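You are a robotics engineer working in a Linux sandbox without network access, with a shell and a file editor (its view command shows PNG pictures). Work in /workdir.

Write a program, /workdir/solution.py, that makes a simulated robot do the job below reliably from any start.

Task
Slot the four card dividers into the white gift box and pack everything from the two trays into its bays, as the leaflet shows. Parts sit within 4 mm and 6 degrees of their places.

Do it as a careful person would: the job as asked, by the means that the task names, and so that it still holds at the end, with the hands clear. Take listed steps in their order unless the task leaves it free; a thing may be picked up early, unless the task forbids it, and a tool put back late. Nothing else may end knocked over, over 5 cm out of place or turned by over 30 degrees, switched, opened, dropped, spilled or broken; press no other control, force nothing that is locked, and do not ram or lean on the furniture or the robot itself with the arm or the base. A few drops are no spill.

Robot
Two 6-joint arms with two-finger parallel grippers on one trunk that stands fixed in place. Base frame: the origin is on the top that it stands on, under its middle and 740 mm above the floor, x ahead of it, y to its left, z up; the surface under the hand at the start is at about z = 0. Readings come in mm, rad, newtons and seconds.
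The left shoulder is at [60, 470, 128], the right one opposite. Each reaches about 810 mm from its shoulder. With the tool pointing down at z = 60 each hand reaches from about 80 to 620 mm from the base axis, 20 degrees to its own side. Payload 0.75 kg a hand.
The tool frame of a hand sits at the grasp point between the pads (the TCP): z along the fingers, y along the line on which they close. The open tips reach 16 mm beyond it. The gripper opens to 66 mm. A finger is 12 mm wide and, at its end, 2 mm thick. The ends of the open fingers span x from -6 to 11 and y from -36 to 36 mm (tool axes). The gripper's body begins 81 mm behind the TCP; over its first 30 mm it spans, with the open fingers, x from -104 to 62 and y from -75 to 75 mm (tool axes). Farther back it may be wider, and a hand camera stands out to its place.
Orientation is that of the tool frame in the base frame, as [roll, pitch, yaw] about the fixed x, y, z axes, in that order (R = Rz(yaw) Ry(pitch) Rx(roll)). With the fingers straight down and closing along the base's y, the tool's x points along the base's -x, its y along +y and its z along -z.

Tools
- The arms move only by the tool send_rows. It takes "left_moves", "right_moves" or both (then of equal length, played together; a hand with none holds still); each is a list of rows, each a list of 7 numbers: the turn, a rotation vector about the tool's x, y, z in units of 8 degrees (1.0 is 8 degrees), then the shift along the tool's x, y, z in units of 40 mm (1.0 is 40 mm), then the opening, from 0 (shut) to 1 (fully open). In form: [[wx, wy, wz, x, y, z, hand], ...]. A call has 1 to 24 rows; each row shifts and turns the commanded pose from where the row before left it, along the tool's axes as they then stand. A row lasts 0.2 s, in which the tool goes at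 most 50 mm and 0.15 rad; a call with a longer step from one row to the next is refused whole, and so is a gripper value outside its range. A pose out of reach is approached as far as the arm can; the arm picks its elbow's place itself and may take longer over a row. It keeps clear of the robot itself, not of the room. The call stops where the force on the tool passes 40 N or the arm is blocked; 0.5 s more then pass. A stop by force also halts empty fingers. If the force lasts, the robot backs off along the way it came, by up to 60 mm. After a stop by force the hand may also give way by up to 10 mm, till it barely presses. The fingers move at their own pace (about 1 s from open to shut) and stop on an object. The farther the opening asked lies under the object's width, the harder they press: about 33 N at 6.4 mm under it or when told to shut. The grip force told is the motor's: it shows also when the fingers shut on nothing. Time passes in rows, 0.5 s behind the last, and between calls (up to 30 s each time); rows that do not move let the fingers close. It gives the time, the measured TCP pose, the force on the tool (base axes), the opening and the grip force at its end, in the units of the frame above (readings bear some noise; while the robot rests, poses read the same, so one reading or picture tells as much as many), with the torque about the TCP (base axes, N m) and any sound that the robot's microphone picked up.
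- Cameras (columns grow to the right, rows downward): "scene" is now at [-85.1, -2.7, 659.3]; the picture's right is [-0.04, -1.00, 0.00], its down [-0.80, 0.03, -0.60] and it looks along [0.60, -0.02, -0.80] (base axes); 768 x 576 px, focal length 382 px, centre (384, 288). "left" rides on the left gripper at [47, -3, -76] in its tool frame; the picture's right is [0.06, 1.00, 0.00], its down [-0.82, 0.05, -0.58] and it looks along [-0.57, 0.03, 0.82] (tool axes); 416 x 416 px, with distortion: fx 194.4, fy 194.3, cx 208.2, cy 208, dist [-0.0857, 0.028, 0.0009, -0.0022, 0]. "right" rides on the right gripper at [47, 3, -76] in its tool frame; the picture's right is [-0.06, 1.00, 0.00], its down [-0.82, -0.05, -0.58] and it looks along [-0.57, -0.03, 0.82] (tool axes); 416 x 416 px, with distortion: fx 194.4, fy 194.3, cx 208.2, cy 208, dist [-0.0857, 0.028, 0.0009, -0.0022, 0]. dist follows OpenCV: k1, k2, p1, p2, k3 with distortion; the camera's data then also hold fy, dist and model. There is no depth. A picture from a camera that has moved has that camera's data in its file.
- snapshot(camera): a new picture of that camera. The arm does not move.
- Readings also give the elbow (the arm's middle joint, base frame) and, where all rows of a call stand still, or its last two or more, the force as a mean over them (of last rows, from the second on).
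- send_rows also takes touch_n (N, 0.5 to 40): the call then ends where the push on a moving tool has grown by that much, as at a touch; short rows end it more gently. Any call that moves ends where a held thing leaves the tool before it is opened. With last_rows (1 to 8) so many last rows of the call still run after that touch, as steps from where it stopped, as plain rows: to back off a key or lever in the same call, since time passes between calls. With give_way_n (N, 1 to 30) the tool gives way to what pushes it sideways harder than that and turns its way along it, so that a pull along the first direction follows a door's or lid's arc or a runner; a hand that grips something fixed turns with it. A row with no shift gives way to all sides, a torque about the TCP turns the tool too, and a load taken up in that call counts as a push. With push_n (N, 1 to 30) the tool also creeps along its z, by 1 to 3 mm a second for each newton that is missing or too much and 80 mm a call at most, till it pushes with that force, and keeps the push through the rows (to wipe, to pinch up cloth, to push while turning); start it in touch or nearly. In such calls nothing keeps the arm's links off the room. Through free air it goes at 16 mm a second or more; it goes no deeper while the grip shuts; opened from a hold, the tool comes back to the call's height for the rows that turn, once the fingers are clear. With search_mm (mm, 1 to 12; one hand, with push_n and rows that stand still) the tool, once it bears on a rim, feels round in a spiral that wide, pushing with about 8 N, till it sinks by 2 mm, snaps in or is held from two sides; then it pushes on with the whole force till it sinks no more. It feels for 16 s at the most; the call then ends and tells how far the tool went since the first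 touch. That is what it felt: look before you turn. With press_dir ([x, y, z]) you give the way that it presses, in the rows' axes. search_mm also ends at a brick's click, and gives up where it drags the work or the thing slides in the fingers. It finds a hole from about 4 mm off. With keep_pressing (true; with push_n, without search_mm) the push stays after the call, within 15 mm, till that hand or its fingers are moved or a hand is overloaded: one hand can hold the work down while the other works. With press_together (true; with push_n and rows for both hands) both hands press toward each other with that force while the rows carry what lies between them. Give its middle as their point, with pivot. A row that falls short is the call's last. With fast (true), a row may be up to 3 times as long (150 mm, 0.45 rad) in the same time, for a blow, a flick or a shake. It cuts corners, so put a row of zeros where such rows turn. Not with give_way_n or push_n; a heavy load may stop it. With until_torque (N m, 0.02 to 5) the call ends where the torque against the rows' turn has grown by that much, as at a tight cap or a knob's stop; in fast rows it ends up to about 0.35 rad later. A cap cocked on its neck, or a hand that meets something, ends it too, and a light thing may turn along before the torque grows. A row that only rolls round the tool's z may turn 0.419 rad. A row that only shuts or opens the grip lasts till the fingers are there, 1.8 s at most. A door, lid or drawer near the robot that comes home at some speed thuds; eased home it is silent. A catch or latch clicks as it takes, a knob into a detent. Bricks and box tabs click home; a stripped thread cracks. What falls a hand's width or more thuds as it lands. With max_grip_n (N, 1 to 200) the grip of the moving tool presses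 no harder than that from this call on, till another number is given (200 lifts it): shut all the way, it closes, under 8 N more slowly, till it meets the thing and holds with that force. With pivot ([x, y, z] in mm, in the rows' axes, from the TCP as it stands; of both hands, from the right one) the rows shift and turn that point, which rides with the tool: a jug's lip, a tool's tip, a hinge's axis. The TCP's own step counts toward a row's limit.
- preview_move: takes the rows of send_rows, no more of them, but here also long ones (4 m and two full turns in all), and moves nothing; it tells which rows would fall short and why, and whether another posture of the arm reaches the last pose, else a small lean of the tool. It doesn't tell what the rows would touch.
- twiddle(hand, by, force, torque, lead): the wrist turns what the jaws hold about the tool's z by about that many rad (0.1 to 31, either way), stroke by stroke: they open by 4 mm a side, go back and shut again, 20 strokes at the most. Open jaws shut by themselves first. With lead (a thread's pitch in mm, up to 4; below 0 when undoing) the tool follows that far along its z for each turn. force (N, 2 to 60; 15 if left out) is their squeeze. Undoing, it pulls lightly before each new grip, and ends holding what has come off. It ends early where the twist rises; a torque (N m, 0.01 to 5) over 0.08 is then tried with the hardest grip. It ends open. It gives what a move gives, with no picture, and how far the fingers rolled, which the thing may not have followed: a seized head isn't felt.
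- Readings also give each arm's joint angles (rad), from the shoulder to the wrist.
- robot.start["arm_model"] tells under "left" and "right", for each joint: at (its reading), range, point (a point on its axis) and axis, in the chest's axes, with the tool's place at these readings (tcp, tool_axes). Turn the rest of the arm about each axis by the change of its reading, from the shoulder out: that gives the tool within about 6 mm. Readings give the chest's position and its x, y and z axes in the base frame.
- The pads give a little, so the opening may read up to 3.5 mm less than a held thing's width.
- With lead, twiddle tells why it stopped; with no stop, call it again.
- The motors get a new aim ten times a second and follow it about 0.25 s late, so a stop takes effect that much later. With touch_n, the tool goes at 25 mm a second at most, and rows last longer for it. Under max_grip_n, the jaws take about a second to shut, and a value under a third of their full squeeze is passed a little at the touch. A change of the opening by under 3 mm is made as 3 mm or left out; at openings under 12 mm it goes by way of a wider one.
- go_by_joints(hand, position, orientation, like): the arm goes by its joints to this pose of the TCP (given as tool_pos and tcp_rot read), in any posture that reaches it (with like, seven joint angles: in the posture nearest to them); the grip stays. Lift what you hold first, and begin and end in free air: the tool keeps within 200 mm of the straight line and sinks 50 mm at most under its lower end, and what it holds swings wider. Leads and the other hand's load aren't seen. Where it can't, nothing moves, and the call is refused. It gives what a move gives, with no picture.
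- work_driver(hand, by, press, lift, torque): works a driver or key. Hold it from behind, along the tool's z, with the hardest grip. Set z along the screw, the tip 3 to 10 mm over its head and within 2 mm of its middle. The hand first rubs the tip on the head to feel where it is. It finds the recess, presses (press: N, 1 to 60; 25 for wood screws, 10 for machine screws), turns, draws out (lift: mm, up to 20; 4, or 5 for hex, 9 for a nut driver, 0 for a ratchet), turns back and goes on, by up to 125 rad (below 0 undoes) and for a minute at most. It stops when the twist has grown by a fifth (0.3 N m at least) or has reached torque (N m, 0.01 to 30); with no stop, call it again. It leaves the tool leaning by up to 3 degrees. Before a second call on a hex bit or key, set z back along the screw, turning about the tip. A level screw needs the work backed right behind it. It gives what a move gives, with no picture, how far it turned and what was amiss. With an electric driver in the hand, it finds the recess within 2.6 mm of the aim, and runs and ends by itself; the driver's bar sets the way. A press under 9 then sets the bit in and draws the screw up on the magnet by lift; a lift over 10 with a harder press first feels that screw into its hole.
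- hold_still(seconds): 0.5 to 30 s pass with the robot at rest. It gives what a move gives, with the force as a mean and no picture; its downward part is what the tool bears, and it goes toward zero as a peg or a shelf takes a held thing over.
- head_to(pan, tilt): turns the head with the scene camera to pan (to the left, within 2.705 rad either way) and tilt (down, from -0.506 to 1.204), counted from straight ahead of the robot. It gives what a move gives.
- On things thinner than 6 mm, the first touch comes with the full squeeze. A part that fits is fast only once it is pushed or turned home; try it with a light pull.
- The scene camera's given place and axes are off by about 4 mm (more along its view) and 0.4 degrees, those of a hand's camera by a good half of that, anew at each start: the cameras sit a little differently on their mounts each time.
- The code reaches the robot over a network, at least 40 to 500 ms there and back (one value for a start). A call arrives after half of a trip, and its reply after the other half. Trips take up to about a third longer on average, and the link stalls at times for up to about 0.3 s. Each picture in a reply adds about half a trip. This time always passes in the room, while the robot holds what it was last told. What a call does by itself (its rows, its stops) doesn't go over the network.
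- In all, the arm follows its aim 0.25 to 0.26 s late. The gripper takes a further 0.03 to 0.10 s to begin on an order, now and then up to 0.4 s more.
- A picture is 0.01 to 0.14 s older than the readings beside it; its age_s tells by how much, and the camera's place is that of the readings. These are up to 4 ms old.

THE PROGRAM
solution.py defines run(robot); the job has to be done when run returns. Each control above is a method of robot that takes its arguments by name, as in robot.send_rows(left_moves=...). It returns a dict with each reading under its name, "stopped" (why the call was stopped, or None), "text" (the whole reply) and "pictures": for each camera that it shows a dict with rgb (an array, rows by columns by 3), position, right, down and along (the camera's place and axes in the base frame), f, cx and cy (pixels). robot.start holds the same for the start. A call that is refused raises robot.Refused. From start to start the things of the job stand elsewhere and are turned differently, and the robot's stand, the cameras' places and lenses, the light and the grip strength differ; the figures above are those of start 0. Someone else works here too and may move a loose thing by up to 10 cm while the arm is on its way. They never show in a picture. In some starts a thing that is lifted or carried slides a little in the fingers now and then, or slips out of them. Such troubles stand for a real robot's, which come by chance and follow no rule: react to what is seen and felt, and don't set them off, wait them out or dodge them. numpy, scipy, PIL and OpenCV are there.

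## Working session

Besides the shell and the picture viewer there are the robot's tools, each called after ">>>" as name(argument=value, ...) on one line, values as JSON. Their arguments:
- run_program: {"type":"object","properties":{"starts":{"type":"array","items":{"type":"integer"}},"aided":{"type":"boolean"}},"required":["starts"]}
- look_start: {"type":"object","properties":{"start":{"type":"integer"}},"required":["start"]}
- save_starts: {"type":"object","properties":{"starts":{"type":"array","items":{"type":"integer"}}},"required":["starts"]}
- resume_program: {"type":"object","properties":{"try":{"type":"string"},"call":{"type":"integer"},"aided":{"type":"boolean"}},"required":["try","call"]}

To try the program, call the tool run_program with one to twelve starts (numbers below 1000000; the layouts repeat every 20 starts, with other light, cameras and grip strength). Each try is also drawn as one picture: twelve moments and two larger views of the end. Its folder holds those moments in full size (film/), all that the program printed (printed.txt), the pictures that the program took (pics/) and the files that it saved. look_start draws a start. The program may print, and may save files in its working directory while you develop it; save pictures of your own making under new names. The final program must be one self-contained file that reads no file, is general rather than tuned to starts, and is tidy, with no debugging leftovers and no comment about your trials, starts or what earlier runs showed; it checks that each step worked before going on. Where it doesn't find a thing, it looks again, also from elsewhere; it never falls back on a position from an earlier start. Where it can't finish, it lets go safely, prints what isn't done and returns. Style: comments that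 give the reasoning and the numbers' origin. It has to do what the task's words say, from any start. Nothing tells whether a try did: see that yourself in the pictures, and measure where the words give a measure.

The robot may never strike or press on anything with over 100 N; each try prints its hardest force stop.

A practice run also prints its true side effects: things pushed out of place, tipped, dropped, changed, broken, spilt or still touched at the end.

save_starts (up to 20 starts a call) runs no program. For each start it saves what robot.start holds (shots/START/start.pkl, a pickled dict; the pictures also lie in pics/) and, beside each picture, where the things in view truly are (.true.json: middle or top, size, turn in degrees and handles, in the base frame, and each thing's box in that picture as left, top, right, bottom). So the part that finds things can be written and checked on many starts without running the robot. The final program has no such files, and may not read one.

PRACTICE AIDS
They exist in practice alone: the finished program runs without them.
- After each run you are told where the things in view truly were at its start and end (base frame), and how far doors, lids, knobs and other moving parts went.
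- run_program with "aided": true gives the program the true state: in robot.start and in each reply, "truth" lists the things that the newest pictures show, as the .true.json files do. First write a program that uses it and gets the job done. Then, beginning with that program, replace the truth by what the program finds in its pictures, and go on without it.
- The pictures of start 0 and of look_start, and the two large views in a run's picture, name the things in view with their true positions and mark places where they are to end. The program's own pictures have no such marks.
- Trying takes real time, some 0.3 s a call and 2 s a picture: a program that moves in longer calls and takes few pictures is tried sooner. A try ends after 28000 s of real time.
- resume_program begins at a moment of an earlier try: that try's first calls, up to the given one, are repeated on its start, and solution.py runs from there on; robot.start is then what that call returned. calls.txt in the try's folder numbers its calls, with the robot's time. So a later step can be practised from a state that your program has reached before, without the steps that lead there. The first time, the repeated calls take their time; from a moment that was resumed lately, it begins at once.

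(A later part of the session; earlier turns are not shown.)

```bash
cd /workdir && cat src/c_things.py src/d_arm.py
```

```text
# ----------------------------------------------------------------------------
# The kit. Sizes are measured from close pictures. Each frame has its origin in the middle of
# the thing's underside, with the axes it has in the packed box: x to the back, y to the left.
# ----------------------------------------------------------------------------
WHITE, BOARD, CARD, BLACK = (235, 230, 220), (255, 246, 230), (215, 185, 140), (45, 43, 40)
BOX_X, BOX_Y, RIM, WALL = 95.0, 129.5, 62.0, 2.5
FLOOR = 4.0                                   # of the box and of the trays
SLOTS_Y, SLOT_X = (81.3, 34.3, -56.8), -27.5  # the middles between the pairs of guide ribs
CARD_TOP = FLOOR + 36


def box_shape():
    x, y = BOX_X - WALL, BOX_Y - WALL
    solids = [block((-x, x), (-y, y), (0, FLOOR), (205, 198, 185), spacing=20)]
    for s in (-1, 1):
        solids += [block((s * x, s * BOX_X), (-BOX_Y, BOX_Y), (0, RIM), BOARD),
                   block((-BOX_X, BOX_X), (s * y, s * BOX_Y), (0, RIM), BOARD)]
        for k in (-1, 1):
            solids += [block((s * x, s * (x - 3)), (slot + 2.4 * k, slot + 4.8 * k), (FLOOR, CARD_TOP), WHITE)
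                       for slot in SLOTS_Y]
            solids.append(block((SLOT_X + 2.4 * k, SLOT_X + 4.8 * k), (s * y, s * (y - 3)), (FLOOR, CARD_TOP), WHITE))
    return Shape(solids)


def tray_shape():
    solids = [block((-139, 139), (-139, 139), (0, FLOOR), (98, 88, 78), spacing=20)]
    for s in (-1, 1):
        solids += [block((s * 133.2, s * 140), (-137, 137), (0, 11), (92, 64, 45), 2, 4),
                   block((-137, 137), (s * 133.2, s * 140), (0, 11), (92, 64, 45), 2, 4)]
    return Shape(solids)


def short_divider_shape():
    """It has a notch from above, with a flared mouth, where the long divider crosses."""
    solids = [block((-91.3, 91.3), (-1.5, 1.5), (0, 18), CARD)]
    for s in (-1, 1):
        side = [(s * 91.3, 1), (s * 91.3, 36), (SLOT_X + s * 2.2, 1), (SLOT_X + s * 2.2, 33), (SLOT_X + s * 3.9, 36)]
        solids.append(Solid([(x, y, z) for x, z in side for y in (-1.5, 1.5)], CARD))
    return Shape(solids)


def long_divider_shape():
    """It has three slits from below."""
    ends = [126] + [slot + s * 2.2 for slot in SLOTS_Y for s in (1, -1)] + [-126]
    return Shape([block((-1.5, 1.5), (-126, 126), (18, 36), CARD)]
                 + [block((-1.5, 1.5), ends[i:i + 2], (0, 35), CARD) for i in (0, 2, 4, 6)])


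def tube_shape():
    """As it lies: on its shoulder and its crimp, the axis sloping by 4.7 degrees."""
    lying = pose(z=10.3, pitch=4.7)
    cap, shoulder = ([(x, u, v) for x, r in profile for u, v in ring(r, r)]
                     for profile in ([(-56, 10.8), (-55.3, 11.5), (-38, 11.5)], [(-38, 11.4), (-35.5, 12.3)]))
    crimp = list(itertools.product([56], (-19.5, 19.5), (-0.4, 0.4)))
    return Shape([Solid(apply(lying, cap), BLACK), Solid(apply(lying, shoulder + crimp), WHITE)])


def cable_shape():
    """An oval coil of twelve pieces, with a black strap across it."""
    section = [(0, 3), (0, 14), (0.8, 16), (2.5, 16.7), (4.3, 16), (5.1, 14), (5.1, 3), (2.5, 1)]
    turns = np.arange(13) * np.pi / 6
    coil = [Solid([((27.5 - d) * np.cos(u), (19 - d) * np.sin(u), z) for u in turns[i:i + 2] for d, z in section],
                  (205, 198, 180)) for i in range(12)]
    strap = Solid([(x, u, 9 + v) for x in (-4.1, 4.1) for u, v in ring(20, 9, 12)], BLACK)
    return joined([(Shape(coil + [strap]), pose(0.8, 1.3))])  # the turns lie a little off the bundle's middle


def brick(length, width, height, colour, round_off=0.0):
    return block((-length / 2, length / 2), (-width / 2, width / 2), (0, height), colour, round_off)


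def towel_shape():
    towel = brick(108, 40.6, 18, (255, 250, 240), 4)
    band = [(x, y * 1.01, z * 1.01) for x in (-12, 12) for _, y, z in towel.points]
    return Shape([towel, Solid(band, (210, 168, 110))])


SHAPES = {
    'box': box_shape(),
    'tray': tray_shape(),
    'short divider': short_divider_shape(),
    'long divider': long_divider_shape(),
    'tube': tube_shape(),
    'charger': Shape([brick(48, 33, 24, WHITE, 2.5)]),
    # The insert's two holes are drawn as dark discs.
    'insert': Shape([brick(54, 66, 30, (215, 188, 140))]
                    + [turned([(15.5, 29), (15.5, 30.1)], (95, 75, 50), y) for y in (-16.1, 16.1)]),
    'dental kit': Shape([brick(112, 27, 16.5, (88, 150, 130))]),
    'comb': Shape([brick(112, 27, 16.5, (215, 135, 150))]),
    'cotton buds': Shape([brick(112, 27, 16.5, (130, 165, 75))]),
    'cable': cable_shape(),
    'tea': Shape([brick(54, 38, 30, (220, 195, 50))]),
    'towel': towel_shape(),
    'battery': Shape([brick(100, 28, 64, (58, 95, 172), 3.5),
                      block((-42, 42), (-14.05, -13), (6, 56), (175, 178, 175), spacing=100)]),  # its label
    'bottle': Shape([turned([(14.3, 0), (14.3, 56.5), (10, 66)], (145, 82, 40)), turned([(10, 66), (10, 84)], BLACK),
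                     turned([(14.4, 9), (14.4, 43.5)], (230, 200, 150))], is_round=True),
}


# ----------------------------------------------------------------------------
# The arms
# ----------------------------------------------------------------------------
OPEN = 66.0
TIP = 16.0                           # the fingertips lie this far beyond the TCP
DOWN = np.diag([-1.0, 1.0, -1.0, 1.0])  # the tool pointing down, closing along y
JOINTS = [0, 1, 3, 4, 5, 6]          # the third of the seven readings is no joint on this arm
STIFFNESS = np.array([80, 80, 80, 10, 10, 10])  # N m a rad, from the forces read against the joints' lag


def finger_shape(side, swell=0.0):
    """One finger, measured from its pad. It is a wedge: 10 mm wide and sharp at the tip."""
    def level(z, x0, x1, y0, y1):
        return [(x, side * y, z) for x in (x0 - swell, x1 + swell) for y in (y0 - swell / 2, y1 + swell)]
    tip, waist = level(TIP + swell, -1.3, 8.9, 0.5, 0.8), level(-25, -16, 16.8, 4.1, 19.9)
    return Shape([Solid(tip + waist),
                  Solid(waist + level(-38, -22, 27, 5, 25) + level(-57, -28, 27, 6, 26) + level(-78, -18, 18, 6, 26),
                        spacing=6)])


def finger_bulk(side):
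    """The room that a finger needs, measured by pushing it against an edge at several depths."""
    levels = ((TIP, -6, 10, 1.8), (-34, -20, 21, 19.5), (-57, -28, 27, 26), (-78, -18, 18, 26))
    return Shape([Solid([(x, side * y, z) for z, x0, x1, thick in levels for x in (x0, x1) for y in (0, thick)])])


FINGERS = {side: finger_shape(side) for side in (-1, 1)}
FINGER_BULKS = {side: finger_bulk(side) for side in (-1, 1)}
FINGER_BLINDS = {side: finger_shape(side, 1.2) for side in (-1, 1)}  # what they hide, with a margin
# The gripper's body, the wrist, and the housing that stands out on the side away from the camera.
PALM = Shape([block((-36, 36), (-77, 77), (-114, -76), spacing=8), block((-34, 34), (-34, 34), (-230, -114), spacing=8),
              block((-106, -30), (-30, 30), (-165, -81), spacing=8)])
LENS = Shape([block((30, 63), (-18, 18), (-92, -68), spacing=8)])
LINK = Shape([block((-45, 45), (-45, 45), (-30, 336), spacing=40)])  # the upper arm and the forearm, 306 and 300 mm


def hand_bodies(T, opening, fingers=FINGER_BULKS):
    return [(fingers[s], T @ pose(y=s * opening / 2)) for s in (-1, 1)] + [(PALM, T), (LENS, T)]


def link_between(a, b):
    T = np.eye(4)
    T[:3, 2], T[:3, 3] = unit(b - a), a
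    T[:3, 0] = unit(np.cross(T[:3, 2], (0.01, 0.01, 1)))
    T[:3, 1] = np.cross(T[:3, 2], T[:3, 0])
    return LINK, T


def glide(A, B, share):
    """A tool pose between two. Turning by yaw keeps the wrist off the end of its range."""
    a, b = (Rotation.from_matrix((T @ DOWN)[:3, :3]).as_euler('xyz', degrees=True) for T in (A, B))
    roll, pitch, yaw = a + share * (b - a)
    return pose(*(A[:3, 3] + share * (B[:3, 3] - A[:3, 3])), yaw, pitch, roll) @ DOWN


class Arm:
    """An arm's geometry, where it truly is, and how it trails its command.

    `error` is what the pictures have taught: the offsets of the six joint readings, then a step
    each for the arm's foot, for the camera's mount, and for what is left over near this posture.
    """

    def __init__(self, side, start, at):
        self.side, self.sign, self.at = side, 1 if side == 'left' else -1, at
        model, chest = start['arm_model'][side], np.array(start['chest position'], float)
        self.zero = np.array(model['at'])[JOINTS]
        self.limits = np.array(model['range'])[JOINTS]
        self.points = np.array(model['point'])[JOINTS] + chest
        self.axes = unit(np.array(model['axis'])[JOINTS])
        self.tool = pose(*(model['tcp'] + chest))
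        self.tool[:3, :3] = Rotation.from_matrix(np.array(model['tool_axes']).T).as_matrix()
        self.foot = pose(*self.points[0, :2])
        self.error = np.zeros(24)
        self.read(start)
        self.mount = inv(self.reading) @ View(start['pictures'][side]).T
        self.aim, self.opening = None, OPEN  # what was last commanded: joint angles (None: unknown) and mm
        # Friction: a joint trails its command by `sag`, plus or minus `stick` by the way it last went
        # (`heading`, -1 to 1). In rad, measured with small steps. The shoulder carries the arm's weight.
        self.sag = np.array([0, -22, -4.5, 0, -1.5, 0]) / 1000
        self.stick = np.array([2.5, 20, 7.5, 2.5, 3, 3]) / 1000
        self.heading = np.zeros(6)

    def read(self, reply):
        self.reading = pose(*reply[self.side + '_tool_pos'], *np.array(reply[self.side + '_tcp_rot'])[::-1] / DEG)
        # The pose is read more finely than the joints, so they are worked back from it.
        self.q = self.solve(self.reading, np.array(reply[self.side + '_joint angles'])[JOINTS])
        self.width, self.squeeze = reply[self.side + '_gripper_width'], reply[self.side + '_gripper_force']
        self.pose = self.true(self.q)

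    def chain(self, q):
        """The tool's pose, and a point on each joint's axis and its direction."""
        T, points, axes = np.eye(4), [], []
        for point, axis, angle in zip(self.points, self.axes, q - self.zero):
            points.append(apply(T, point))
            axes.append(T[:3, :3] @ axis)
            link = twist(np.r_[0, 0, 0, axis * angle])
            link[:3, 3] = point - link[:3, :3] @ point
            T = T @ link
        return T @ self.tool, np.array(points), np.array(axes)

    def jacobian(self, q):
        """The tool's pose and its step, in its own axes, for a turn of each joint."""
        T, points, axes = self.chain(q)
        return T, np.c_[np.cross(axes, T[:3, 3] - points) @ T[:3, :3], axes @ T[:3, :3]].T

    def solve(self, target, q):
        """The joint angles for a pose by the arm's model, from a guess; None if there are none."""
        for _ in range(25):
            T, J = self.jacobian(q)
            change = np.linalg.solve(J, step_of(inv(T) @ target))
            q = q + change * min(1, 0.4 / (np.abs(change).max() + 1e-12))
            if np.abs(change).max() < 2e-5:
                return q
        return None

    def stand(self):
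        return self.foot @ twist(self.error[6:12]) @ inv(self.foot)

    def true(self, q):
        return self.stand() @ self.chain(q + self.error[:6])[0] @ twist(self.error[18:])

    def camera(self):
        return self.pose @ self.mount @ twist(self.error[12:18])

    def nominal(self, T):
        return inv(self.stand()) @ T @ inv(twist(self.error[18:]))

    def stretch(self, T):
        """How far the wrist is from the shoulder for a true pose. The arm is straight at 606 mm."""
        wrist = apply(self.nominal(T) @ inv(self.tool), self.points[4])
        return np.linalg.norm(wrist - self.points[1])

    def joints_for(self, T, guess=None, margin=0.05):
        """The joint readings at which the tool is truly at a pose; None if it can't get there."""
        if self.stretch(T) > 596:
            return None
        q = self.solve(self.nominal(T), (self.q if guess is None else guess) + self.error[:6])
        if q is None:
            return None
        q = q - self.error[:6]
        return q if ((q > self.limits[:, 0] + margin) & (q < self.limits[:, 1] - margin)).all() else None

    def bodies(self, fingers=FINGER_BULKS):
        points = apply(self.stand(), self.chain(self.q + self.error[:6])[1])
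        return (hand_bodies(self.pose, self.width, fingers)
                + [link_between(points[1], points[2]), link_between(points[2], points[4])])

    def aims_along(self, waypoints, pace):
        """Joint commands, one a row, that lead through true poses in spite of the friction."""
        aims, q, here = [], self.q, self.pose
        for there in waypoints:
            distance, angle = apart(here, there)
            count = int(np.ceil(max(distance / pace, angle / (pace / 5.5), 1e-6)))
            # Longer stretches start and end gently.
            shares = np.arange(1, count + 1) / count if count < 3 else np.r_[np.arange(count) + 0.5, count] / count
            for share in shares:
                goal = self.joints_for(glide(here, there, share), q)
                if goal is None:
                    raise Trouble('the %s arm cannot reach %s' % (self.side, there[:3, 3].round()))
                # A joint that has only a little way to go gets only a part of its friction made up for.
                turn = np.clip((goal - q) / (0.002, 0.002, 0.003, 0.004, 0.004, 0.004), -1, 1)
                self.heading += np.abs(turn) * (np.sign(turn) - self.heading)
                aims.append(goal + self.sag + self.stick * self.heading)
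                q = goal
            here = there
        return aims

    def lead_for(self, force):
        """By how much the commands must lead the joints for the fingertips to exert a force in N."""
        T, points, axes = self.chain(self.q)
        return np.cross(axes, apply(T, (0, 0, TIP)) - points) @ force / 1000 / STIFFNESS

    def rows_for(self, aims):
        """Each command as a step from the one before, split where it is too long for one row."""
        rows = []
        for aim in aims:
            A, B = self.chain(self.aim)[0], self.chain(aim)[0]
            distance, angle = apart(A, B)
            count = int(np.ceil(max(distance / 49, angle / 8.4, 1e-6)))
            poses = [between(A, B, k / count) for k in range(count + 1)]
            rows += [step_of(inv(a) @ b) for a, b in zip(poses, poses[1:])]
            self.aim = aim
        return [[*(step[3:] / (8 * DEG)), *(step[:3] / 40)] for step in rows]

    def learn_lag(self):
        """After a free move, take in a part of the lag that was not foreseen; much of it is chance."""
        news = np.clip(self.aim - self.q - self.sag - self.stick * self.heading, -0.012, 0.012)
        share = np.array([0, 0.5, 0, 0, 0, 0]) * np.abs(self.heading)
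        self.sag += 0.4 * (1 - share) * news
        self.stick += 0.4 * share * news * np.sign(self.heading)
```

```bash
cd /workdir && cat src/e_find.py src/f_world.py
```

```text
# ----------------------------------------------------------------------------
# Finding a thing in a picture
# ----------------------------------------------------------------------------
def likeness(seen, colour):
    """How well colours match (0 to 1), from their logs. Shade and blur may darken and dull one."""
    bright = (seen - colour).mean(-1)
    seen, colour = seen - seen.mean(-1, keepdims=True), colour - colour.mean(-1, keepdims=True)
    vivid = np.clip((seen * colour).sum(-1) / ((colour ** 2).sum(-1) + 1e-6), 0.55, 1.25)
    hue = ((seen - vivid[..., None] * colour) ** 2).sum(-1)
    return np.exp(-0.5 * (hue / 0.2 ** 2 + (bright / np.where(bright > 0, 0.4, 0.55)) ** 2))


def agreement(view, outline, fit, number):
    """The share of a body's outline that is there, less if it has the wrong colour."""
    own = outline.owners == number
    colour = likeness(outline.seen(view)[own], outline.colours[own]).mean()
    return fit[outline.body == number].mean() * min(1.0, colour / 0.65)


def search(view, shape, T, half, turns, cell, count):
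    """The likeliest poses of a shape, shifted from T by up to `half` and turned by any of `turns`.

    A pose scores where the shape's colour lies just inside its outline and not just outside.
    Seen on level planes, a shift of the shape is a shift of the picture, which makes that quick.
    """
    n, pad = int(half / cell), int((1.3 * shape.radius + 12) / cell)
    grid = np.arange(-n - pad, n + pad + 1) * cell
    middle = apply(T, shape.middle)
    plane = np.stack(np.meshgrid(grid + middle[0], grid + middle[1], [0.0], indexing='ij'), -1)[:, :, 0]
    logs, maps, best, best_turn = {}, {}, np.zeros((2 * n + 1,) * 2, np.float32), np.zeros((2 * n + 1,) * 2)
    for turn in turns:
        body = [(shape, about(middle, pose(yaw=turn)) @ T)]
        spacing = shape.radius * view.f[0] / np.linalg.norm(view.T[:3, 3] - middle) / 9
        outline = Outline(view, body, [0], spacing)
        points = outline.points(body)
        points[:, 2] = np.round(points[:, 2] / (3 * cell)) * 3 * cell
        uv = view.project(points)
        to_plane = np.linalg.inv(np.stack([view.project(points + axis) - uv for axis in np.eye(3)[:2]], 2))
        sides = [points[:, :2] - middle[:2] + np.einsum('nij,nj->ni', to_plane, outline.uv - uv + k * outline.normal)
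                 for k in (-1.4, 1.4)]
        sides = np.clip(np.round(np.array(sides) / cell).astype(int) + pad, 0, 2 * pad)
        total, full = np.zeros_like(best), 1e-6
        for side, i in zip(*np.nonzero(outline.owners == 0)):
            colour, height = outline.colours[side, i], points[i, 2]
            key = (height, *np.round(colour / 0.3))
            if height not in logs:
                logs[height] = np.log(sample(view.smooth, view.project(plane + (0, 0, height)))) - view.tint
            if key not in maps:
                maps[key] = likeness(logs[height], colour).astype(np.float32)
            (a, b), (c, d) = sides[side, i], sides[1 - side, i]
            total += maps[key][a:a + 2 * n + 1, b:b + 2 * n + 1] - maps[key][c:c + 2 * n + 1, d:d + 2 * n + 1]
            full += 1 if outline.owners[1 - side, i] else 1 - likeness(outline.colours[1 - side, i], colour)
        best_turn[total / full > best] = turn
        best = np.maximum(best, total / full)
    peaks = np.argwhere((best == cv2.dilate(best, np.ones((5, 5)))) & (best > 0))
    peaks = peaks[np.argsort(-best[peaks[:, 0], peaks[:, 1]])[:count]]
    return [(best[i, j], pose((i - n) * cell, (j - n) * cell) @ about(middle, pose(yaw=best_turn[i, j])) @ T)
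            for i, j in peaks]


def hunt(views, outlines, bodies, frame, doubt):
    """The step of a frame that best lays outlines, moving with it, on the edges in their pictures.

    Many steps within the doubt are tried; each round closes in on the best ones with less blur.
    """
    random, mean, cloud = np.random.default_rng(0), np.zeros(6), 1.5 * doubt
    for blur, count in ((4.0, 4000), (3.0, 1000), (2.0, 600), (1.3, 600)):
        steps = random.multivariate_normal(mean, cloud, count)
        turns, scores = Rotation.from_rotvec(-steps[:, 3:]).as_matrix(), []
        for view, outline in zip(views, outlines):
            log = np.log(cv2.GaussianBlur(view.smooth, (0, 0), blur / 2))
            points = apply(inv(frame), outline.points(bodies)) @ turns + steps[:, None, :3]
            uv = view.pixel(apply(inv(view.T) @ frame, points))
            change = sample(log, uv + blur * outline.normal) - sample(log, uv - blur * outline.normal)
            score = np.clip((change * outline.change).sum(2) / np.maximum(outline.contrast, 0.3), -0.6, 0.6)
            scores.append(score * view.sees(uv))
        score = np.hstack(scores).mean(1) - 0.001 * (steps @ np.linalg.inv(doubt) * steps).sum(1)
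        best = steps[np.argsort(-score)[:12]]
        mean, cloud = best[:4].mean(0), 1.5 * np.cov(best.T) + 0.03 * cloud
    return mean


def sights(views, bodies, spacing):
    """The views that show enough of the first body, and its outlines in them."""
    outlines = [Outline(view, bodies, [0], spacing) for view in views]
    enough = [len(outline.uv) >= 8 for outline in outlines]
    return list(itertools.compress(views, enough)), list(itertools.compress(outlines, enough))


def snap(views, shape, T, others, doubt, reaches=(4.0, 2.5)):
    """Pull one shape onto the pictures' edges. Gives its pose, the share of its visible outline
    that is there (and in the right colour), and the number of points on that outline."""
    first, information = T, np.linalg.inv(doubt)
    for reach in reaches:
        bodies = [(shape, T)] + others
        views, outlines = sights(views, bodies, 2.0)
        if not views:
            return T, 0.0, 0
        design = np.vstack([outline.motion(view, bodies)[0] for view, outline in zip(views, outlines)])
        places, worth = np.hstack([outline.find_edges(view, reach) for view, outline in zip(views, outlines)])
        step, _, fit = settle(design, places, worth, information, step_of(inv(T) @ first),
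                              np.maximum(0.7, reach * np.array([0.5, 0.35, 0.25])))
        T = T @ twist(step)
    total, ends = 0.0, np.cumsum([len(outline.uv) for outline in outlines])
    for view, outline, part in zip(views, outlines, np.split(fit, ends)):
        outline.motion(view, [(shape, T)] + others)
        total += agreement(view, outline, part, 0) * len(part)
    return T, total / len(fit), len(fit)


# ----------------------------------------------------------------------------
# What is believed about the arms, the cameras and the things: one Kalman filter
# ----------------------------------------------------------------------------
class Place:
    """A pose, `local`, on a holder: an arm, a thing, or None for the room."""

    def __init__(self, holder, local):
        self.holder, self.local = holder, local

    @property
    def pose(self):
        return self.local if self.holder is None else self.holder.pose @ self.local


class Thing(Place):
    def __init__(self, kind, at):
        super().__init__(None, np.eye(4))
        self.kind, self.shape, self.at = kind, SHAPES[kind], at
        self.match, self.points = 1.0, 0  # how the last picture agreed, and on how many points
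        self.lost, self.grip = False, None

    @property
    def body(self):
        return self.shape, self.pose

    @property
    def middle(self):
        return apply(self.pose, self.shape.middle)

    def rides_on(self, other):
        return self is other or (isinstance(self.holder, Thing) and self.holder.rides_on(other))


def resting(shape, T, shift, turn, rise=0.1, tilt=0.1):
    """The doubt about a shape that can shift and turn on a level surface, but hardly rise or tilt."""
    return seen_from(T, pose(*apply(T, shape.middle)), spread((shift, shift, rise), (tilt, tilt, turn)))


def in_fingers(thing, slide, swivel):
    """The doubt about a held thing, which can only slide and swivel in the plane of the pads."""
    return seen_from(thing.local, np.eye(4), spread((slide, slide / 20, slide), (swivel / 20, swivel, swivel / 20)))


def pierces_wall(corners):
    """Whether some of a thing's corners, in the box's axes, lie well inside its walls and some outside."""
    outside = (np.abs(corners[corners[:, 2] < RIM - 3, :2]) - (BOX_X, BOX_Y)).max(1)
    return (outside < -5).any() and (outside > 1).any()


SLACK = spread(0.6, 0.2)             # what joint offsets leave unexplained of a hand's pose
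MOUNT = spread((2.5, 2.5, 4), 0.25)  # how far a hand's camera sits from its given place
HEAD = 48                            # the scene camera's place in the state, after the arms'
FURNITURE = ('box', 'tray')
LARGE = 160.0                        # only their shapes have a greater radius


class World:
    def __init__(self, start):
        self.arms = [Arm('left', start, 0), Arm('right', start, 24)]
        self.head = View(start['pictures']['scene']).T
        self.things, self.tints = [], {}
        # The wrist joints carry most of the 2 to 6 degrees by which a hand is misread.
        arm = block_diag(np.diag((np.array([1.2, 1.2, 1.2, 4, 2.5, 3.5]) * DEG) ** 2),
                         spread(4, 0.8), MOUNT, SLACK)
        self.doubt = block_diag(arm, arm, spread((4, 4, 7), 0.45))
        for arm in self.arms:
            # All the same, the fingertips lie within some millimetres of their reading.
            self.learn(self.sway(arm)[:3], np.zeros(3), 7.0 ** 2 * np.eye(3))

    def add(self, kind, T):
        thing = Thing(kind, len(self.doubt))
        self.doubt = block_diag(self.doubt, np.zeros((6, 6)))
        self.stand(thing, T, resting(thing.shape, T, 5, 3, 0.2, 0.15))
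        self.things.append(thing)

    def of_kind(self, *kinds):
        return [thing for thing in self.things if thing.kind in kinds]

    @property
    def box(self):
        return self.of_kind('box')[0]

    def known(self, *without):
        """The things whose places are known, but for some and for what rides on those."""
        without = [*without, *(thing for thing in self.things if thing.lost)]
        return [thing for thing in self.things if not any(thing.rides_on(other) for other in without)]

    def bodies(self, *without):
        return [thing.body for thing in self.known(*without)]

    def loaded(self, thing):
        """The shape of a thing together with what rides on it."""
        parts = [other for other in self.things if other is thing or (other.rides_on(thing) and not other.lost)]
        return joined([(part.shape, inv(thing.pose) @ part.pose) for part in parts]) if parts[1:] else thing.shape

    def support(self, thing, least=25):
        """How the last picture agreed with a thing and its load; 1 if it showed too few points of them."""
        parts = [other for other in self.known() if other.rides_on(thing)]
        points = sum(part.points for part in parts)
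        return sum(part.match * part.points for part in parts) / points if points > least else 1.0

    def ground(self, point):
        """The tray or the box that lies under a point, if any."""
        for thing in self.known():
            if thing.kind in FURNITURE and (np.abs(apply(inv(thing.pose), point)) < thing.shape.high)[:2].all():
                return thing
        return None

    def level(self, shape, T):
        """The height of the surface under a shape: a tray's floor, the box's, or the table."""
        return 0.0 if self.ground(apply(T, shape.middle)) is None else FLOOR

    def is_free(self, shape, T, *without):
        """Two things can't stand in one place, but rough poses may overlap a little. Bottles stand in the insert."""
        for thing in self.known(*without) if shape.radius < LARGE else ():
            if thing.kind == 'box' and pierces_wall(apply(inv(thing.pose) @ T, shape.corners)):
                return False
            if thing.kind in FURNITURE or (thing.kind == 'insert' and shape.is_round):
                continue
            offset = np.abs(apply(inv(thing.pose) @ T, shape.middle) - thing.shape.middle)
            if (offset < (thing.shape.high - thing.shape.low) / 2 + 3).all() or gap([(shape, T)], [thing.body], 0) < -4:
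                return False
        return True

    def block(self, at):
        return np.eye(6, len(self.doubt), at)

    def sway(self, part):
        """The step of an arm's tool or of a thing, in its own axes, for a step of the state."""
        if part is None:
            return np.zeros((6, len(self.doubt)))
        if isinstance(part, Thing):
            return self.block(part.at) + adjoint(inv(part.local)) @ self.sway(part.holder)
        return (part.jacobian(part.q + part.error[:6])[1] @ self.block(part.at)
                + adjoint(inv(part.pose) @ part.foot) @ self.block(part.at + 6) + self.block(part.at + 18))

    def camera(self, arm):
        """The pose and the sway of an arm's camera, or of the scene camera for None."""
        if arm is None:
            return self.head, self.block(HEAD)
        return arm.camera(), adjoint(inv(arm.mount)) @ self.sway(arm) + self.block(arm.at + 12)

    def shift(self, step):
        for arm in self.arms:
            arm.error += step[arm.at:arm.at + 24]
            arm.pose = arm.true(arm.q)
        self.head = self.head @ twist(step[HEAD:HEAD + 6])
        for thing in self.things:
            thing.local = thing.local @ twist(step[thing.at:thing.at + 6])

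    def learn(self, design, news, noise):
        gain = np.linalg.solve(design @ self.doubt @ design.T + noise, design @ self.doubt).T
        self.shift(gain @ news)
        self.doubt -= gain @ design @ self.doubt
        self.doubt = (self.doubt + self.doubt.T) / 2

    def loosen(self, at, doubt, keep=1.0):
        """Add doubt to six numbers of the state, and keep only a share of what was known of them."""
        self.doubt[at:at + 6] *= keep
        self.doubt[:, at:at + 6] *= keep
        self.doubt[at:at + 6, at:at + 6] += doubt

    def moved(self, arm, before):
        """An arm's slack belongs to a posture; it fades over about 150 mm or 40 degrees."""
        distance, angle = apart(before, arm.pose)
        keep = np.exp(-distance / 150 - angle / 40)
        self.loosen(arm.at + 18, (1 - keep ** 2) * SLACK, keep)
        arm.error[18:] *= keep
        arm.pose = arm.true(arm.q)

    def hand_over(self, thing, holder):
        """From now on the thing rides with another holder."""
        change, sway, T = np.eye(len(self.doubt)), self.sway(thing), thing.pose
        thing.holder, thing.local = holder, T if holder is None else inv(holder.pose) @ T
        change[thing.at:thing.at + 6] = sway - adjoint(inv(thing.local)) @ self.sway(holder)
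        self.doubt = change @ self.doubt @ change.T

    def put(self, thing, holder, local, doubt):
        """Believe a thing to be somewhere new, whatever was believed before."""
        thing.holder, thing.local, thing.lost = holder, local, False
        self.loosen(thing.at, doubt, 0.0)

    def stand(self, thing, T, doubt):
        """Believe a thing to rest at a pose, and to ride with what lies under it."""
        holder = None if thing.kind in FURNITURE else self.ground(apply(T, thing.shape.middle))
        self.put(thing, holder, T if holder is None else inv(holder.pose) @ T, doubt)

    def view(self, picture, arm):
        view = View(picture)
        view.T, view.tint = self.camera(arm)[0], self.tints.get(arm, np.zeros(3))
        return view

    def blinds(self):
        return [body for arm in self.arms for body in arm.bodies(FINGER_BLINDS)]

    def rough_step(self, view, arm, things):
        """Where a camera's pose is much in doubt, the step of the state that brings it near."""
        bodies = [thing.body for thing in things] + self.blinds()
        sway = self.camera(arm)[1]
        doubt = sway @ self.doubt @ sway.T + spread(3, 0.2)
        step = hunt([view], [Outline(view, bodies, range(len(things)), 9.0)], bodies, view.T, doubt)
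        return self.doubt @ sway.T @ np.linalg.solve(doubt, -step)

    def fit(self, view, arm, things, rough):
        """Fit the state to the edges of some things, and note how each of them agrees.

        Gives the step that was made and the doubt that is left.
        """
        information, total = np.linalg.inv(self.doubt), np.zeros(len(self.doubt))
        if rough:
            total = self.rough_step(view, arm, things)
            self.shift(total)
        view.fit = 0.0
        for thing in things:
            thing.match, thing.points = 0.0, 0
        for limit in (9, 6, 4, 3) if rough else (12, 6, 3):
            view.T, camera_sway = self.camera(arm)
            bodies = [thing.body for thing in things] + self.blinds()
            outline = Outline(view, bodies, range(len(things)))
            if len(outline.uv) < 10:
                return total, self.doubt
            of_body, of_camera = outline.motion(view, bodies)
            design = of_camera @ camera_sway
            for number, thing in enumerate(things):
                design[outline.body == number] += of_body[outline.body == number] @ self.sway(thing)
            reach = np.clip(1.5 + 2.5 * np.sqrt((design @ self.doubt * design).sum(1)), 2, limit)
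            widths = [np.maximum(0.7, reach * share) for share in (0.5, 0.4, 0.3, 0.22)]
            step, normal, fit = settle(design, *outline.find_edges(view, reach), information, -total, widths)
            self.shift(step)
            total = total + step
        view.T, view.fit = self.camera(arm)[0], fit.mean()
        outline.motion(view, [thing.body for thing in things] + self.blinds())
        light = outline.colours.min(2) > np.log(60)
        if light.any() and view.fit > 0.45:
            view.tint = view.tint + 0.7 * np.median((outline.seen(view) - outline.colours)[light], axis=0)
        for number in np.unique(outline.body):
            things[number].match = agreement(view, outline, fit, number)
            things[number].points = (outline.body == number).sum()
        doubt = np.linalg.inv(normal)
        return total, (doubt + doubt.T) / 2

    def look(self, picture, arm, rough=False):
        """Learn from one picture. A thing that plainly isn't there is left out, lest it mislead."""
        things = self.known()
        for thing in things:
            # No shape is exact, so many pictures must not add up to certainty.
            self.loosen(thing.at, spread((0.1, 0.1, 0.02), (0.02, 0.02, 0.05)))
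        self.loosen(HEAD if arm is None else arm.at + 18, spread(0.1, 0.03))
        view = self.view(picture, arm)
        step, doubt = self.fit(view, arm, things, rough)
        there = self.known(*(thing for thing in things if self.support(thing) < (0.3 if thing.kind in FURNITURE else 0.2)))
        if 0 < len(there) < len(things) and not rough:
            self.shift(-step)
            view = self.view(picture, arm)
            doubt = self.fit(view, arm, there, rough)[1]
        self.doubt, self.tints[arm] = doubt, view.tint
        return view

    def look_together(self, pictures, arms):
        """Learn from the pictures of several hands, and note how each thing agrees with all of them."""
        views, sums = [], np.zeros((len(self.things), 2))
        for picture, arm in zip(pictures, arms):
            views.append(self.look(picture, arm))
            sums += [(thing.match * thing.points, thing.points) for thing in self.things]
        for thing, (total, points) in zip(self.things, sums):
            thing.match, thing.points = total / max(points, 1), points
        return views

    def chase(self, views, thing, doubt, guesses=()):
        """Seek a thing within a wide doubt of its pose and of other guesses. Believe only a far better match."""
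        shape, others = self.loaded(thing), self.bodies(thing) + self.blinds()
        before = snap(views, shape, thing.pose, others, spread(0.3, 0.2), [2.5])[1]
        least, best = max(0.4, before + 0.18), None
        for T in [thing.pose, *guesses] if before < (0.7 if guesses else 0.6) else ():
            bodies = [(shape, T)] + others
            showing, outlines = sights(views, bodies, 9.0 if thing.kind in FURNITURE else 4.0)
            if showing:
                T, match, points = snap(views, shape, T @ twist(hunt(showing, outlines, bodies, T, doubt)), others, doubt / 9)
                sunk = thing.kind not in FURNITURE and lowest(shape, T) < self.level(shape, T) - 2.5
                if match > least and points >= 25 and not sunk and self.is_free(thing.shape, T, thing):
                    least, best = match, T
        if best is not None:
            thing.local = thing.local @ inv(thing.pose) @ best
            self.loosen(thing.at, doubt / 25)
        return best is not None

    def align_fingers(self, pictures, arm):
        """The open fingers' tips show how the camera sits on the hand. Tells whether they were made out.

        In the mean of several pictures the fingers stay sharp while the background fades.
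        """
        view = View(dict(pictures[0], rgb=np.mean([picture['rgb'] for picture in pictures], axis=0)))
        fingers, step = hand_bodies(pose(z=1000), OPEN, FINGERS)[:2], np.zeros(6)
        for reach in (None, 6, 3, 2):
            view.T = pose(z=1000) @ arm.mount @ twist(step)
            outline = Outline(view, fingers, [0, 1], 1.5)
            outline.keep((outline.local[:, 2] > -20) & (outline.owners < 0).any(0))
            if reach is None:
                step -= hunt([view], [outline], fingers, view.T, MOUNT)
                continue
            more, normal, fit = settle(outline.motion(view, fingers)[1], *outline.find_edges(view, reach),
                                       np.linalg.inv(MOUNT), -step, np.maximum(0.7, reach * np.array([0.5, 0.35, 0.25])))
            step += more
        if fit.mean() > 0.85:
            self.learn(self.block(arm.at + 12), step - arm.error[12:18], np.linalg.inv(normal) + spread(0.3, 0.1))
        return fit.mean() > 0.85
```

```bash
cd /workdir && cat src/g_rig.py src/h_survey.py
```

```text
# ----------------------------------------------------------------------------
# Moving and looking
# ----------------------------------------------------------------------------
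FINGERTIPS = np.array([(x, y, TIP) for x in (-6, 9) for y in (-15, 15)], float)
CLEAR = 118.0  # the height at which things travel: 30 mm over the bottles, the tallest things here
PRESS = 3.0    # N: several times the weight of what is dragged, and far too little to dent a carton


def within_reach(arm, T):
    """A pose, drawn in toward the shoulder as far as needed."""
    inward = unit(np.r_[arm.points[1, :2] - T[:2, 3], 0])
    while arm.stretch(T) > 588 and np.linalg.norm(arm.points[1, :2] - T[:2, 3]) > 100:
        T = shifted(T, 3 * inward)
    return T


class Rig:
    def __init__(self, robot):
        self.robot, self.world = robot, World(robot.start)
        self.arms = self.world.arms

    def other(self, arm):
        return self.arms[arm is self.arms[0]]

    def held(self, arm):
        return next((thing for thing in self.world.things if thing.holder is arm), None)

    def call(self, control, **arguments):
        try:
            reply = getattr(self.robot, control)(**arguments)
        except self.robot.Refused as refusal:
            raise Trouble('%s was refused: %s' % (control, refusal))
        for arm in self.arms:
            before = arm.pose
            arm.read(reply)
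            self.world.moved(arm, before)
        return reply

    def anchor(self, arm):
        """Rows go on from the last command, which a stop leaves unknown. This gives a known one."""
        aim = arm.solve(raised(arm.reading, 5), arm.q) + arm.sag
        T = arm.chain(aim)[0]
        self.call('go_by_joints', hand=arm.side, position=T[:3, 3].tolist(),
                  orientation=Rotation.from_matrix(T[:3, :3]).as_euler('xyz').tolist(),
                  like=np.insert(arm.q, 2, 0).tolist())
        arm.aim, arm.heading = aim, np.zeros(6)

    def send(self, arm, waypoints, pace=40.0, force=(0, 0, 0), **options):
        """Through true poses, at a pace in mm a row. Two still rows at the end let the joints come to rest."""
        if arm.aim is None:
            self.anchor(arm)
        aims = [aim + arm.lead_for(force) for aim in arm.aims_along(waypoints, pace)]
        rows = [[*map(float, row), arm.opening / OPEN] for row in arm.rows_for(aims) + [[0] * 6] * 2]
        last, arm.aim = arm.aim, None
        for first in range(0, len(rows), 24):
            reply = self.call('send_rows', **{arm.side + '_moves': rows[first:first + 24]}, **options)
            if reply['stopped']:
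                raise Trouble('the %s arm was stopped: %s' % (arm.side, reply['stopped']))
        arm.aim = last

    def move(self, arm, waypoints, pace=40.0):
        self.send(arm, waypoints, pace)
        arm.learn_lag()

    def creep(self, arm, T, step=6.0):
        """Go down to a pose in short steps, correcting on the way. Tells how far above it the hand stays.

        Corrections that ride on a steady descent hold the line to about 0.4 mm. The hand is soft, so
        it meets things with a few newtons only; two steps in a row that fall well short show that.
        """
        poor = 0
        for _ in range(int(abs(arm.pose[2, 3] - T[2, 3]) / step) + 5):
            left = arm.pose[2, 3] - T[2, 3]
            height = left * (1 - 1 / np.ceil(left / step - 0.2)) if left > step else 0.0
            self.move(arm, [raised(T, height)], pace=step / 2.5)
            short = arm.pose[2, 3] - T[2, 3] - height
            poor = poor + 1 if short > (left - height) * 0.6 else 0
            if poor == 2 or (height == 0 and short < 1.0):
                break
        return arm.pose[2, 3] - T[2, 3]

    def drag(self, arm, shift):
        """Press the fingertips on what lies under them and draw them along. Tells how far they went.

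        The pull grows by what the soft arm gives over the way that is left, so it can't overshoot.
        """
        force = np.array([0, 0, -PRESS])
        self.send(arm, [raised(arm.pose, -1)], force=force)
        first = arm.pose
        for _ in range(14):
            went = (apply(arm.pose, (0, 0, TIP)) - apply(first, (0, 0, TIP))) * (1, 1, 0)
            if (shift - went) @ unit(shift) < 0.3 or np.linalg.norm(force[:2]) > PRESS:
                break
            self.send(arm, [shifted(first, shift)], 1.5, force)
            force += 0.14 * unit(shift - went) * max(1.5, np.linalg.norm(shift - went))
        self.send(arm, [arm.pose], force=(0, 0, -PRESS))
        return went

    def fingers(self, arm, opening, force=None):
        arm.opening = min(opening, OPEN)
        self.send(arm, [], **({} if force is None else {'max_grip_n': force}))

    def extremes(self, arm):
        """The fingertips and the corners of what they hold, in the tool's axes."""
        thing = self.held(arm)
        return FINGERTIPS if thing is None else np.r_[FINGERTIPS, apply(thing.local, thing.shape.corners)]

    def above(self, arm, T, height):
        """A pose, raised if need be till the hand and its load are all above a height."""
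        return within_reach(arm, raised(T, max(0.0, height - apply(T, self.extremes(arm))[:, 2].min())))

    def travel(self, arm, T):
        """Up, across at a clear height, and down to a pose."""
        self.move(arm, [self.above(arm, X, CLEAR) for X in (arm.pose, T)] + [T])

    def park(self, arm):
        """Beside its tray, where the hand hides nothing from the scene camera."""
        T = pose(300, arm.sign * 500, 230) @ DOWN
        if apart(arm.pose, T)[0] > 30:
            self.travel(arm, T)

    def picture(self, arm):
        name = 'scene' if arm is None else arm.side
        return self.robot.snapshot(camera=name)['pictures'][name]

    def look(self, arm):
        return self.world.look(self.picture(arm), arm)

    def follow(self, arms, thing, doubt=None, guesses=()):
        """Look from some hands. Pick up a thing's trail if it has shifted within a doubt, or what is under it has."""
        world, pictures = self.world, [self.picture(arm) for arm in arms]
        views, ground = world.look_together(pictures, arms), world.ground(thing.middle)
        if ground and world.support(ground, 100) < 0.45:
            if world.chase(views, ground, resting(ground.shape, ground.pose, 12, 3)):
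                views = world.look_together(pictures, arms)
            if world.support(ground, 100) < 0.28:
                raise Trouble('the %s is not where it was' % ground.kind)
        if doubt is not None and world.chase(views, thing, doubt, guesses):
            world.look_together(pictures, arms)


# ----------------------------------------------------------------------------
# Taking stock, and finding again what has moved
# ----------------------------------------------------------------------------
# How many there are of each small thing, and how it is turned on its tray.
KIT = {'tube': (2, 0), 'charger': (2, 0), 'insert': (1, 0), 'dental kit': (1, 0), 'comb': (1, 0),
       'cotton buds': (1, 0), 'cable': (1, 90), 'tea': (1, 90), 'towel': (2, 0), 'battery': (2, 0), 'bottle': (2, 0)}
# The dividers stand in a rack, 32 mm apart. One looks like the next, so they are sought together.
RACK = [('long divider', pose())] + [('short divider', pose(-32.3 * k, yaw=-90)) for k in (1, 2, 3)]
RACK_SHAPE = joined([(SHAPES[kind], T) for kind, T in RACK])
# Tall things may topple: the axes of theirs that can then point up.
TOPPLED = {'battery': [(0, 1, 0), (0, -1, 0), (1, 0, 0), (-1, 0, 0)], 'bottle': [(0, 1, 0)],
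           'short divider': [(0, 1, 0), (0, -1, 0)], 'long divider': [(1, 0, 0), (-1, 0, 0)]}


def laid(world, shape, T, up):
    """The pose nearest to T in which a shape rests with a given axis of its own pointing up."""
    axis = T[:3, :3] @ up
    turn = unit(np.cross(axis, (0, 0, 1))) * np.arccos(np.clip(axis[2], -1, 1))
    T = about(apply(T, shape.middle), twist(np.r_[0, 0, 0, turn])) @ T
    return raised(T, world.level(shape, T) - (T[2, 3] if up[2] else lowest(shape, T)))


def sightings(world, view, shape, T, half, turn, count):
    """Scored poses of a shape within `half` mm and `turn` degrees of T, the best first."""
    step = 360.0 if shape.is_round and tilt_of(T) < 45 else min(12.0, 200 / shape.radius)
    turns = np.arange(-int(turn / step), int(turn / step) + 1) * step
    others, found = world.bodies() + world.blinds(), []
    peaks = [(score, raised(X, world.level(shape, X) - world.level(shape, T)))
             for score, X in search(view, shape, T, half, turns, 4 if shape.radius > LARGE else 2, 6 * count)]
    for score, X in itertools.islice((peak for peak in peaks if world.is_free(shape, peak[1])), count):
        X, match, points = snap([view], shape, X, others, resting(shape, X, 4, 3))
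        if match > 0.4 and points > 20 and world.is_free(shape, X):
            found.append((match + 0.5 * score, X))
    return sorted(found, key=lambda item: -item[0])


def missing(world):
    wanted = dict({kind: count for kind, (count, _) in KIT.items()}, **{'long divider': 1, 'box': 1, 'tray': 2})
    return [kind for kind, count in wanted.items() if len(world.of_kind(kind)) < count]


def find_furniture(world, view):
    """The box in the middle and a tray on either side of it."""
    for kind, y in (('box', -40), ('tray', 290), ('tray', -350)):
        if not any(abs(thing.pose[1, 3] - y) < 160 for thing in world.of_kind(kind)):
            for _, T in sightings(world, view, SHAPES[kind], pose(330, y), 160, 25, 3)[:1]:
                world.add(kind, laid(world, SHAPES[kind], T, (0, 0, 1)))


def find_kit(world, view, trays, turn):
    """Look for all that is missing on and around trays. The surest sighting takes its place first."""
    found = []
    for tray, kind in itertools.product(trays, missing(world)):
        floor = pose(*tray.pose[:2, 3], FLOOR, yaw_of(tray.pose))
        if kind == 'long divider':
            found += [(score + 0.2, kind, T) for score, T in sightings(world, view, RACK_SHAPE, floor, 140, turn, 4)]
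        elif kind in KIT:
            count, yaw = KIT[kind]
            found += [(score, kind, T) for score, T in
                      sightings(world, view, SHAPES[kind], floor @ pose(yaw=yaw), 140, turn, count + 3)]
    for score, kind, T in sorted(found, key=lambda item: -item[0]):
        parts = RACK if kind == 'long divider' else [(kind, pose())]
        if score > 0.7 and kind in missing(world) and all(world.is_free(SHAPES[k], T @ X) for k, X in parts):
            for k, X in parts:
                world.add(k, T @ X)


def viewpoint(arm, target, yaw, pitch, distance, roll=0.0):
    """A tool pose from which the hand's camera has a target in the open part of its picture."""
    T = pose(0, 0, 0, yaw, pitch, roll) @ DOWN
    camera = T @ arm.mount
    ray = camera[:3, :3] @ unit(np.array([0, -0.3, 1]))
    return within_reach(arm, shifted(T, target - distance * ray - camera[:3, 3]))


def close_views(rig, point):
    """Views of a point from the nearer free hand, from one side after another."""
    for arm in sorted(rig.arms, key=lambda arm: (rig.held(arm) is not None, -arm.sign * point[1]))[:1]:
        for yaw, pitch in ((0, -10), (-70, -10), (-30, -30)):
            rig.travel(arm, viewpoint(arm, point, arm.sign * yaw, pitch, 260))
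            yield rig.look(arm)


def calibrate(rig, arm):
    """Pictures of the known things from different postures teach the arm's errors."""
    world = rig.world
    box = world.box.pose[:3, 3]
    tray = max((thing.pose[:3, 3] for thing in world.of_kind('tray')), key=lambda place: arm.sign * place[1])
    pictures, aligned, agreed = [rig.picture(arm)], 0, 0
    for share, yaw, pitch, roll, distance in ((0.3, -20, 0, 0, 330), (0, 20, -15, 0, 270), (0, -80, 0, 0, 270),
                                              (1, -80, -25, 0, 290), (1, -35, -10, -15, 270), (1, 0, -15, 0, 260)):
        rig.travel(arm, viewpoint(arm, tray + share * (box - tray), arm.sign * yaw, pitch, distance, arm.sign * roll))
        pictures.append(rig.picture(arm))
        aligned += world.align_fingers(pictures, arm)
        agreed += world.look(pictures[-1], arm, rough=agreed < 2).fit > 0.6
    if agreed < 4 or not aligned:
        raise Trouble("the %s hand's pictures do not agree with the scene" % arm.side)


def take_stock(rig):
    """Find everything, first with the scene camera and then, for what is missing, from the hands."""
    world = rig.world
    for arm in rig.arms:
        rig.park(arm)
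    for turn in (12, 45):
        if missing(world):
            picture = rig.picture(None)
            find_furniture(world, world.view(picture, None))
            find_kit(world, world.look(picture, None), world.of_kind('tray'), turn)
            world.look(picture, None)
    if set(FURNITURE) & set(missing(world)):
        raise Trouble('the box and both trays were not found')
    for arm in rig.arms:
        calibrate(rig, arm)
        rig.park(arm)
    for tray in world.of_kind('tray'):
        for view in close_views(rig, tray.pose[:3, 3]) if missing(world) else ():
            find_kit(world, view, [tray], 45)
    review(rig)


def seek(world, view, thing, half=120):
    """Look for a thing around where it last was, standing or toppled. Tells whether it was found."""
    shape, was_lost, thing.lost, found = world.loaded(thing), thing.lost, True, []
    for up in [(0, 0, 1)] + TOPPLED.get(thing.kind, []):
        T = laid(world, shape, thing.pose, up)
        turn = 30 if thing.kind in FURNITURE else 180 if shape.is_round else 90
        # Only a dropped thing topples, by a quarter turn, and that needs better evidence.
        toppling = (thing.pose[:3, :3] @ up)[2]
        if toppling > 0.7 or (was_lost and toppling > -0.7):
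            found += [(score - 0.1 * (toppling < 0.7), X) for score, X in sightings(world, view, shape, T, half, turn, 6)]
    found = [item for item in found if item[0] > 0.7]
    thing.lost = was_lost
    if found:
        T = max(found, key=lambda item: item[0])[1]
        flat = (0.1, 0.1) if thing.kind in FURNITURE else (1, 2)
        world.stand(thing, T, resting(shape, T, 3, 2, *flat))
    return bool(found)


def review(rig):
    """Check what is believed against the scene camera, and seek what has moved or is lost."""
    world = rig.world
    for arm in rig.arms:
        rig.park(arm)
    picture = rig.picture(None)
    view = world.look(picture, None)
    for thing in world.things:
        # What is in the box is mostly hidden from here, so a poor match says little about it.
        plain = thing is world.box or not (thing.rides_on(world.box) or thing.holder in rig.arms)
        if thing.lost or (plain and world.support(thing) < (0.55 if thing.kind in FURNITURE else 0.35)):
            if seek(world, view, thing) or (thing.lost and seek(world, view, thing, 260)):
                view = world.look(picture, None)
    for thing in world.things:
        if thing.lost and not any(seek(world, view, thing) for view in close_views(rig, thing.middle * (1, 1, 0))):
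            raise Trouble('the %s cannot be found' % thing.kind)
```

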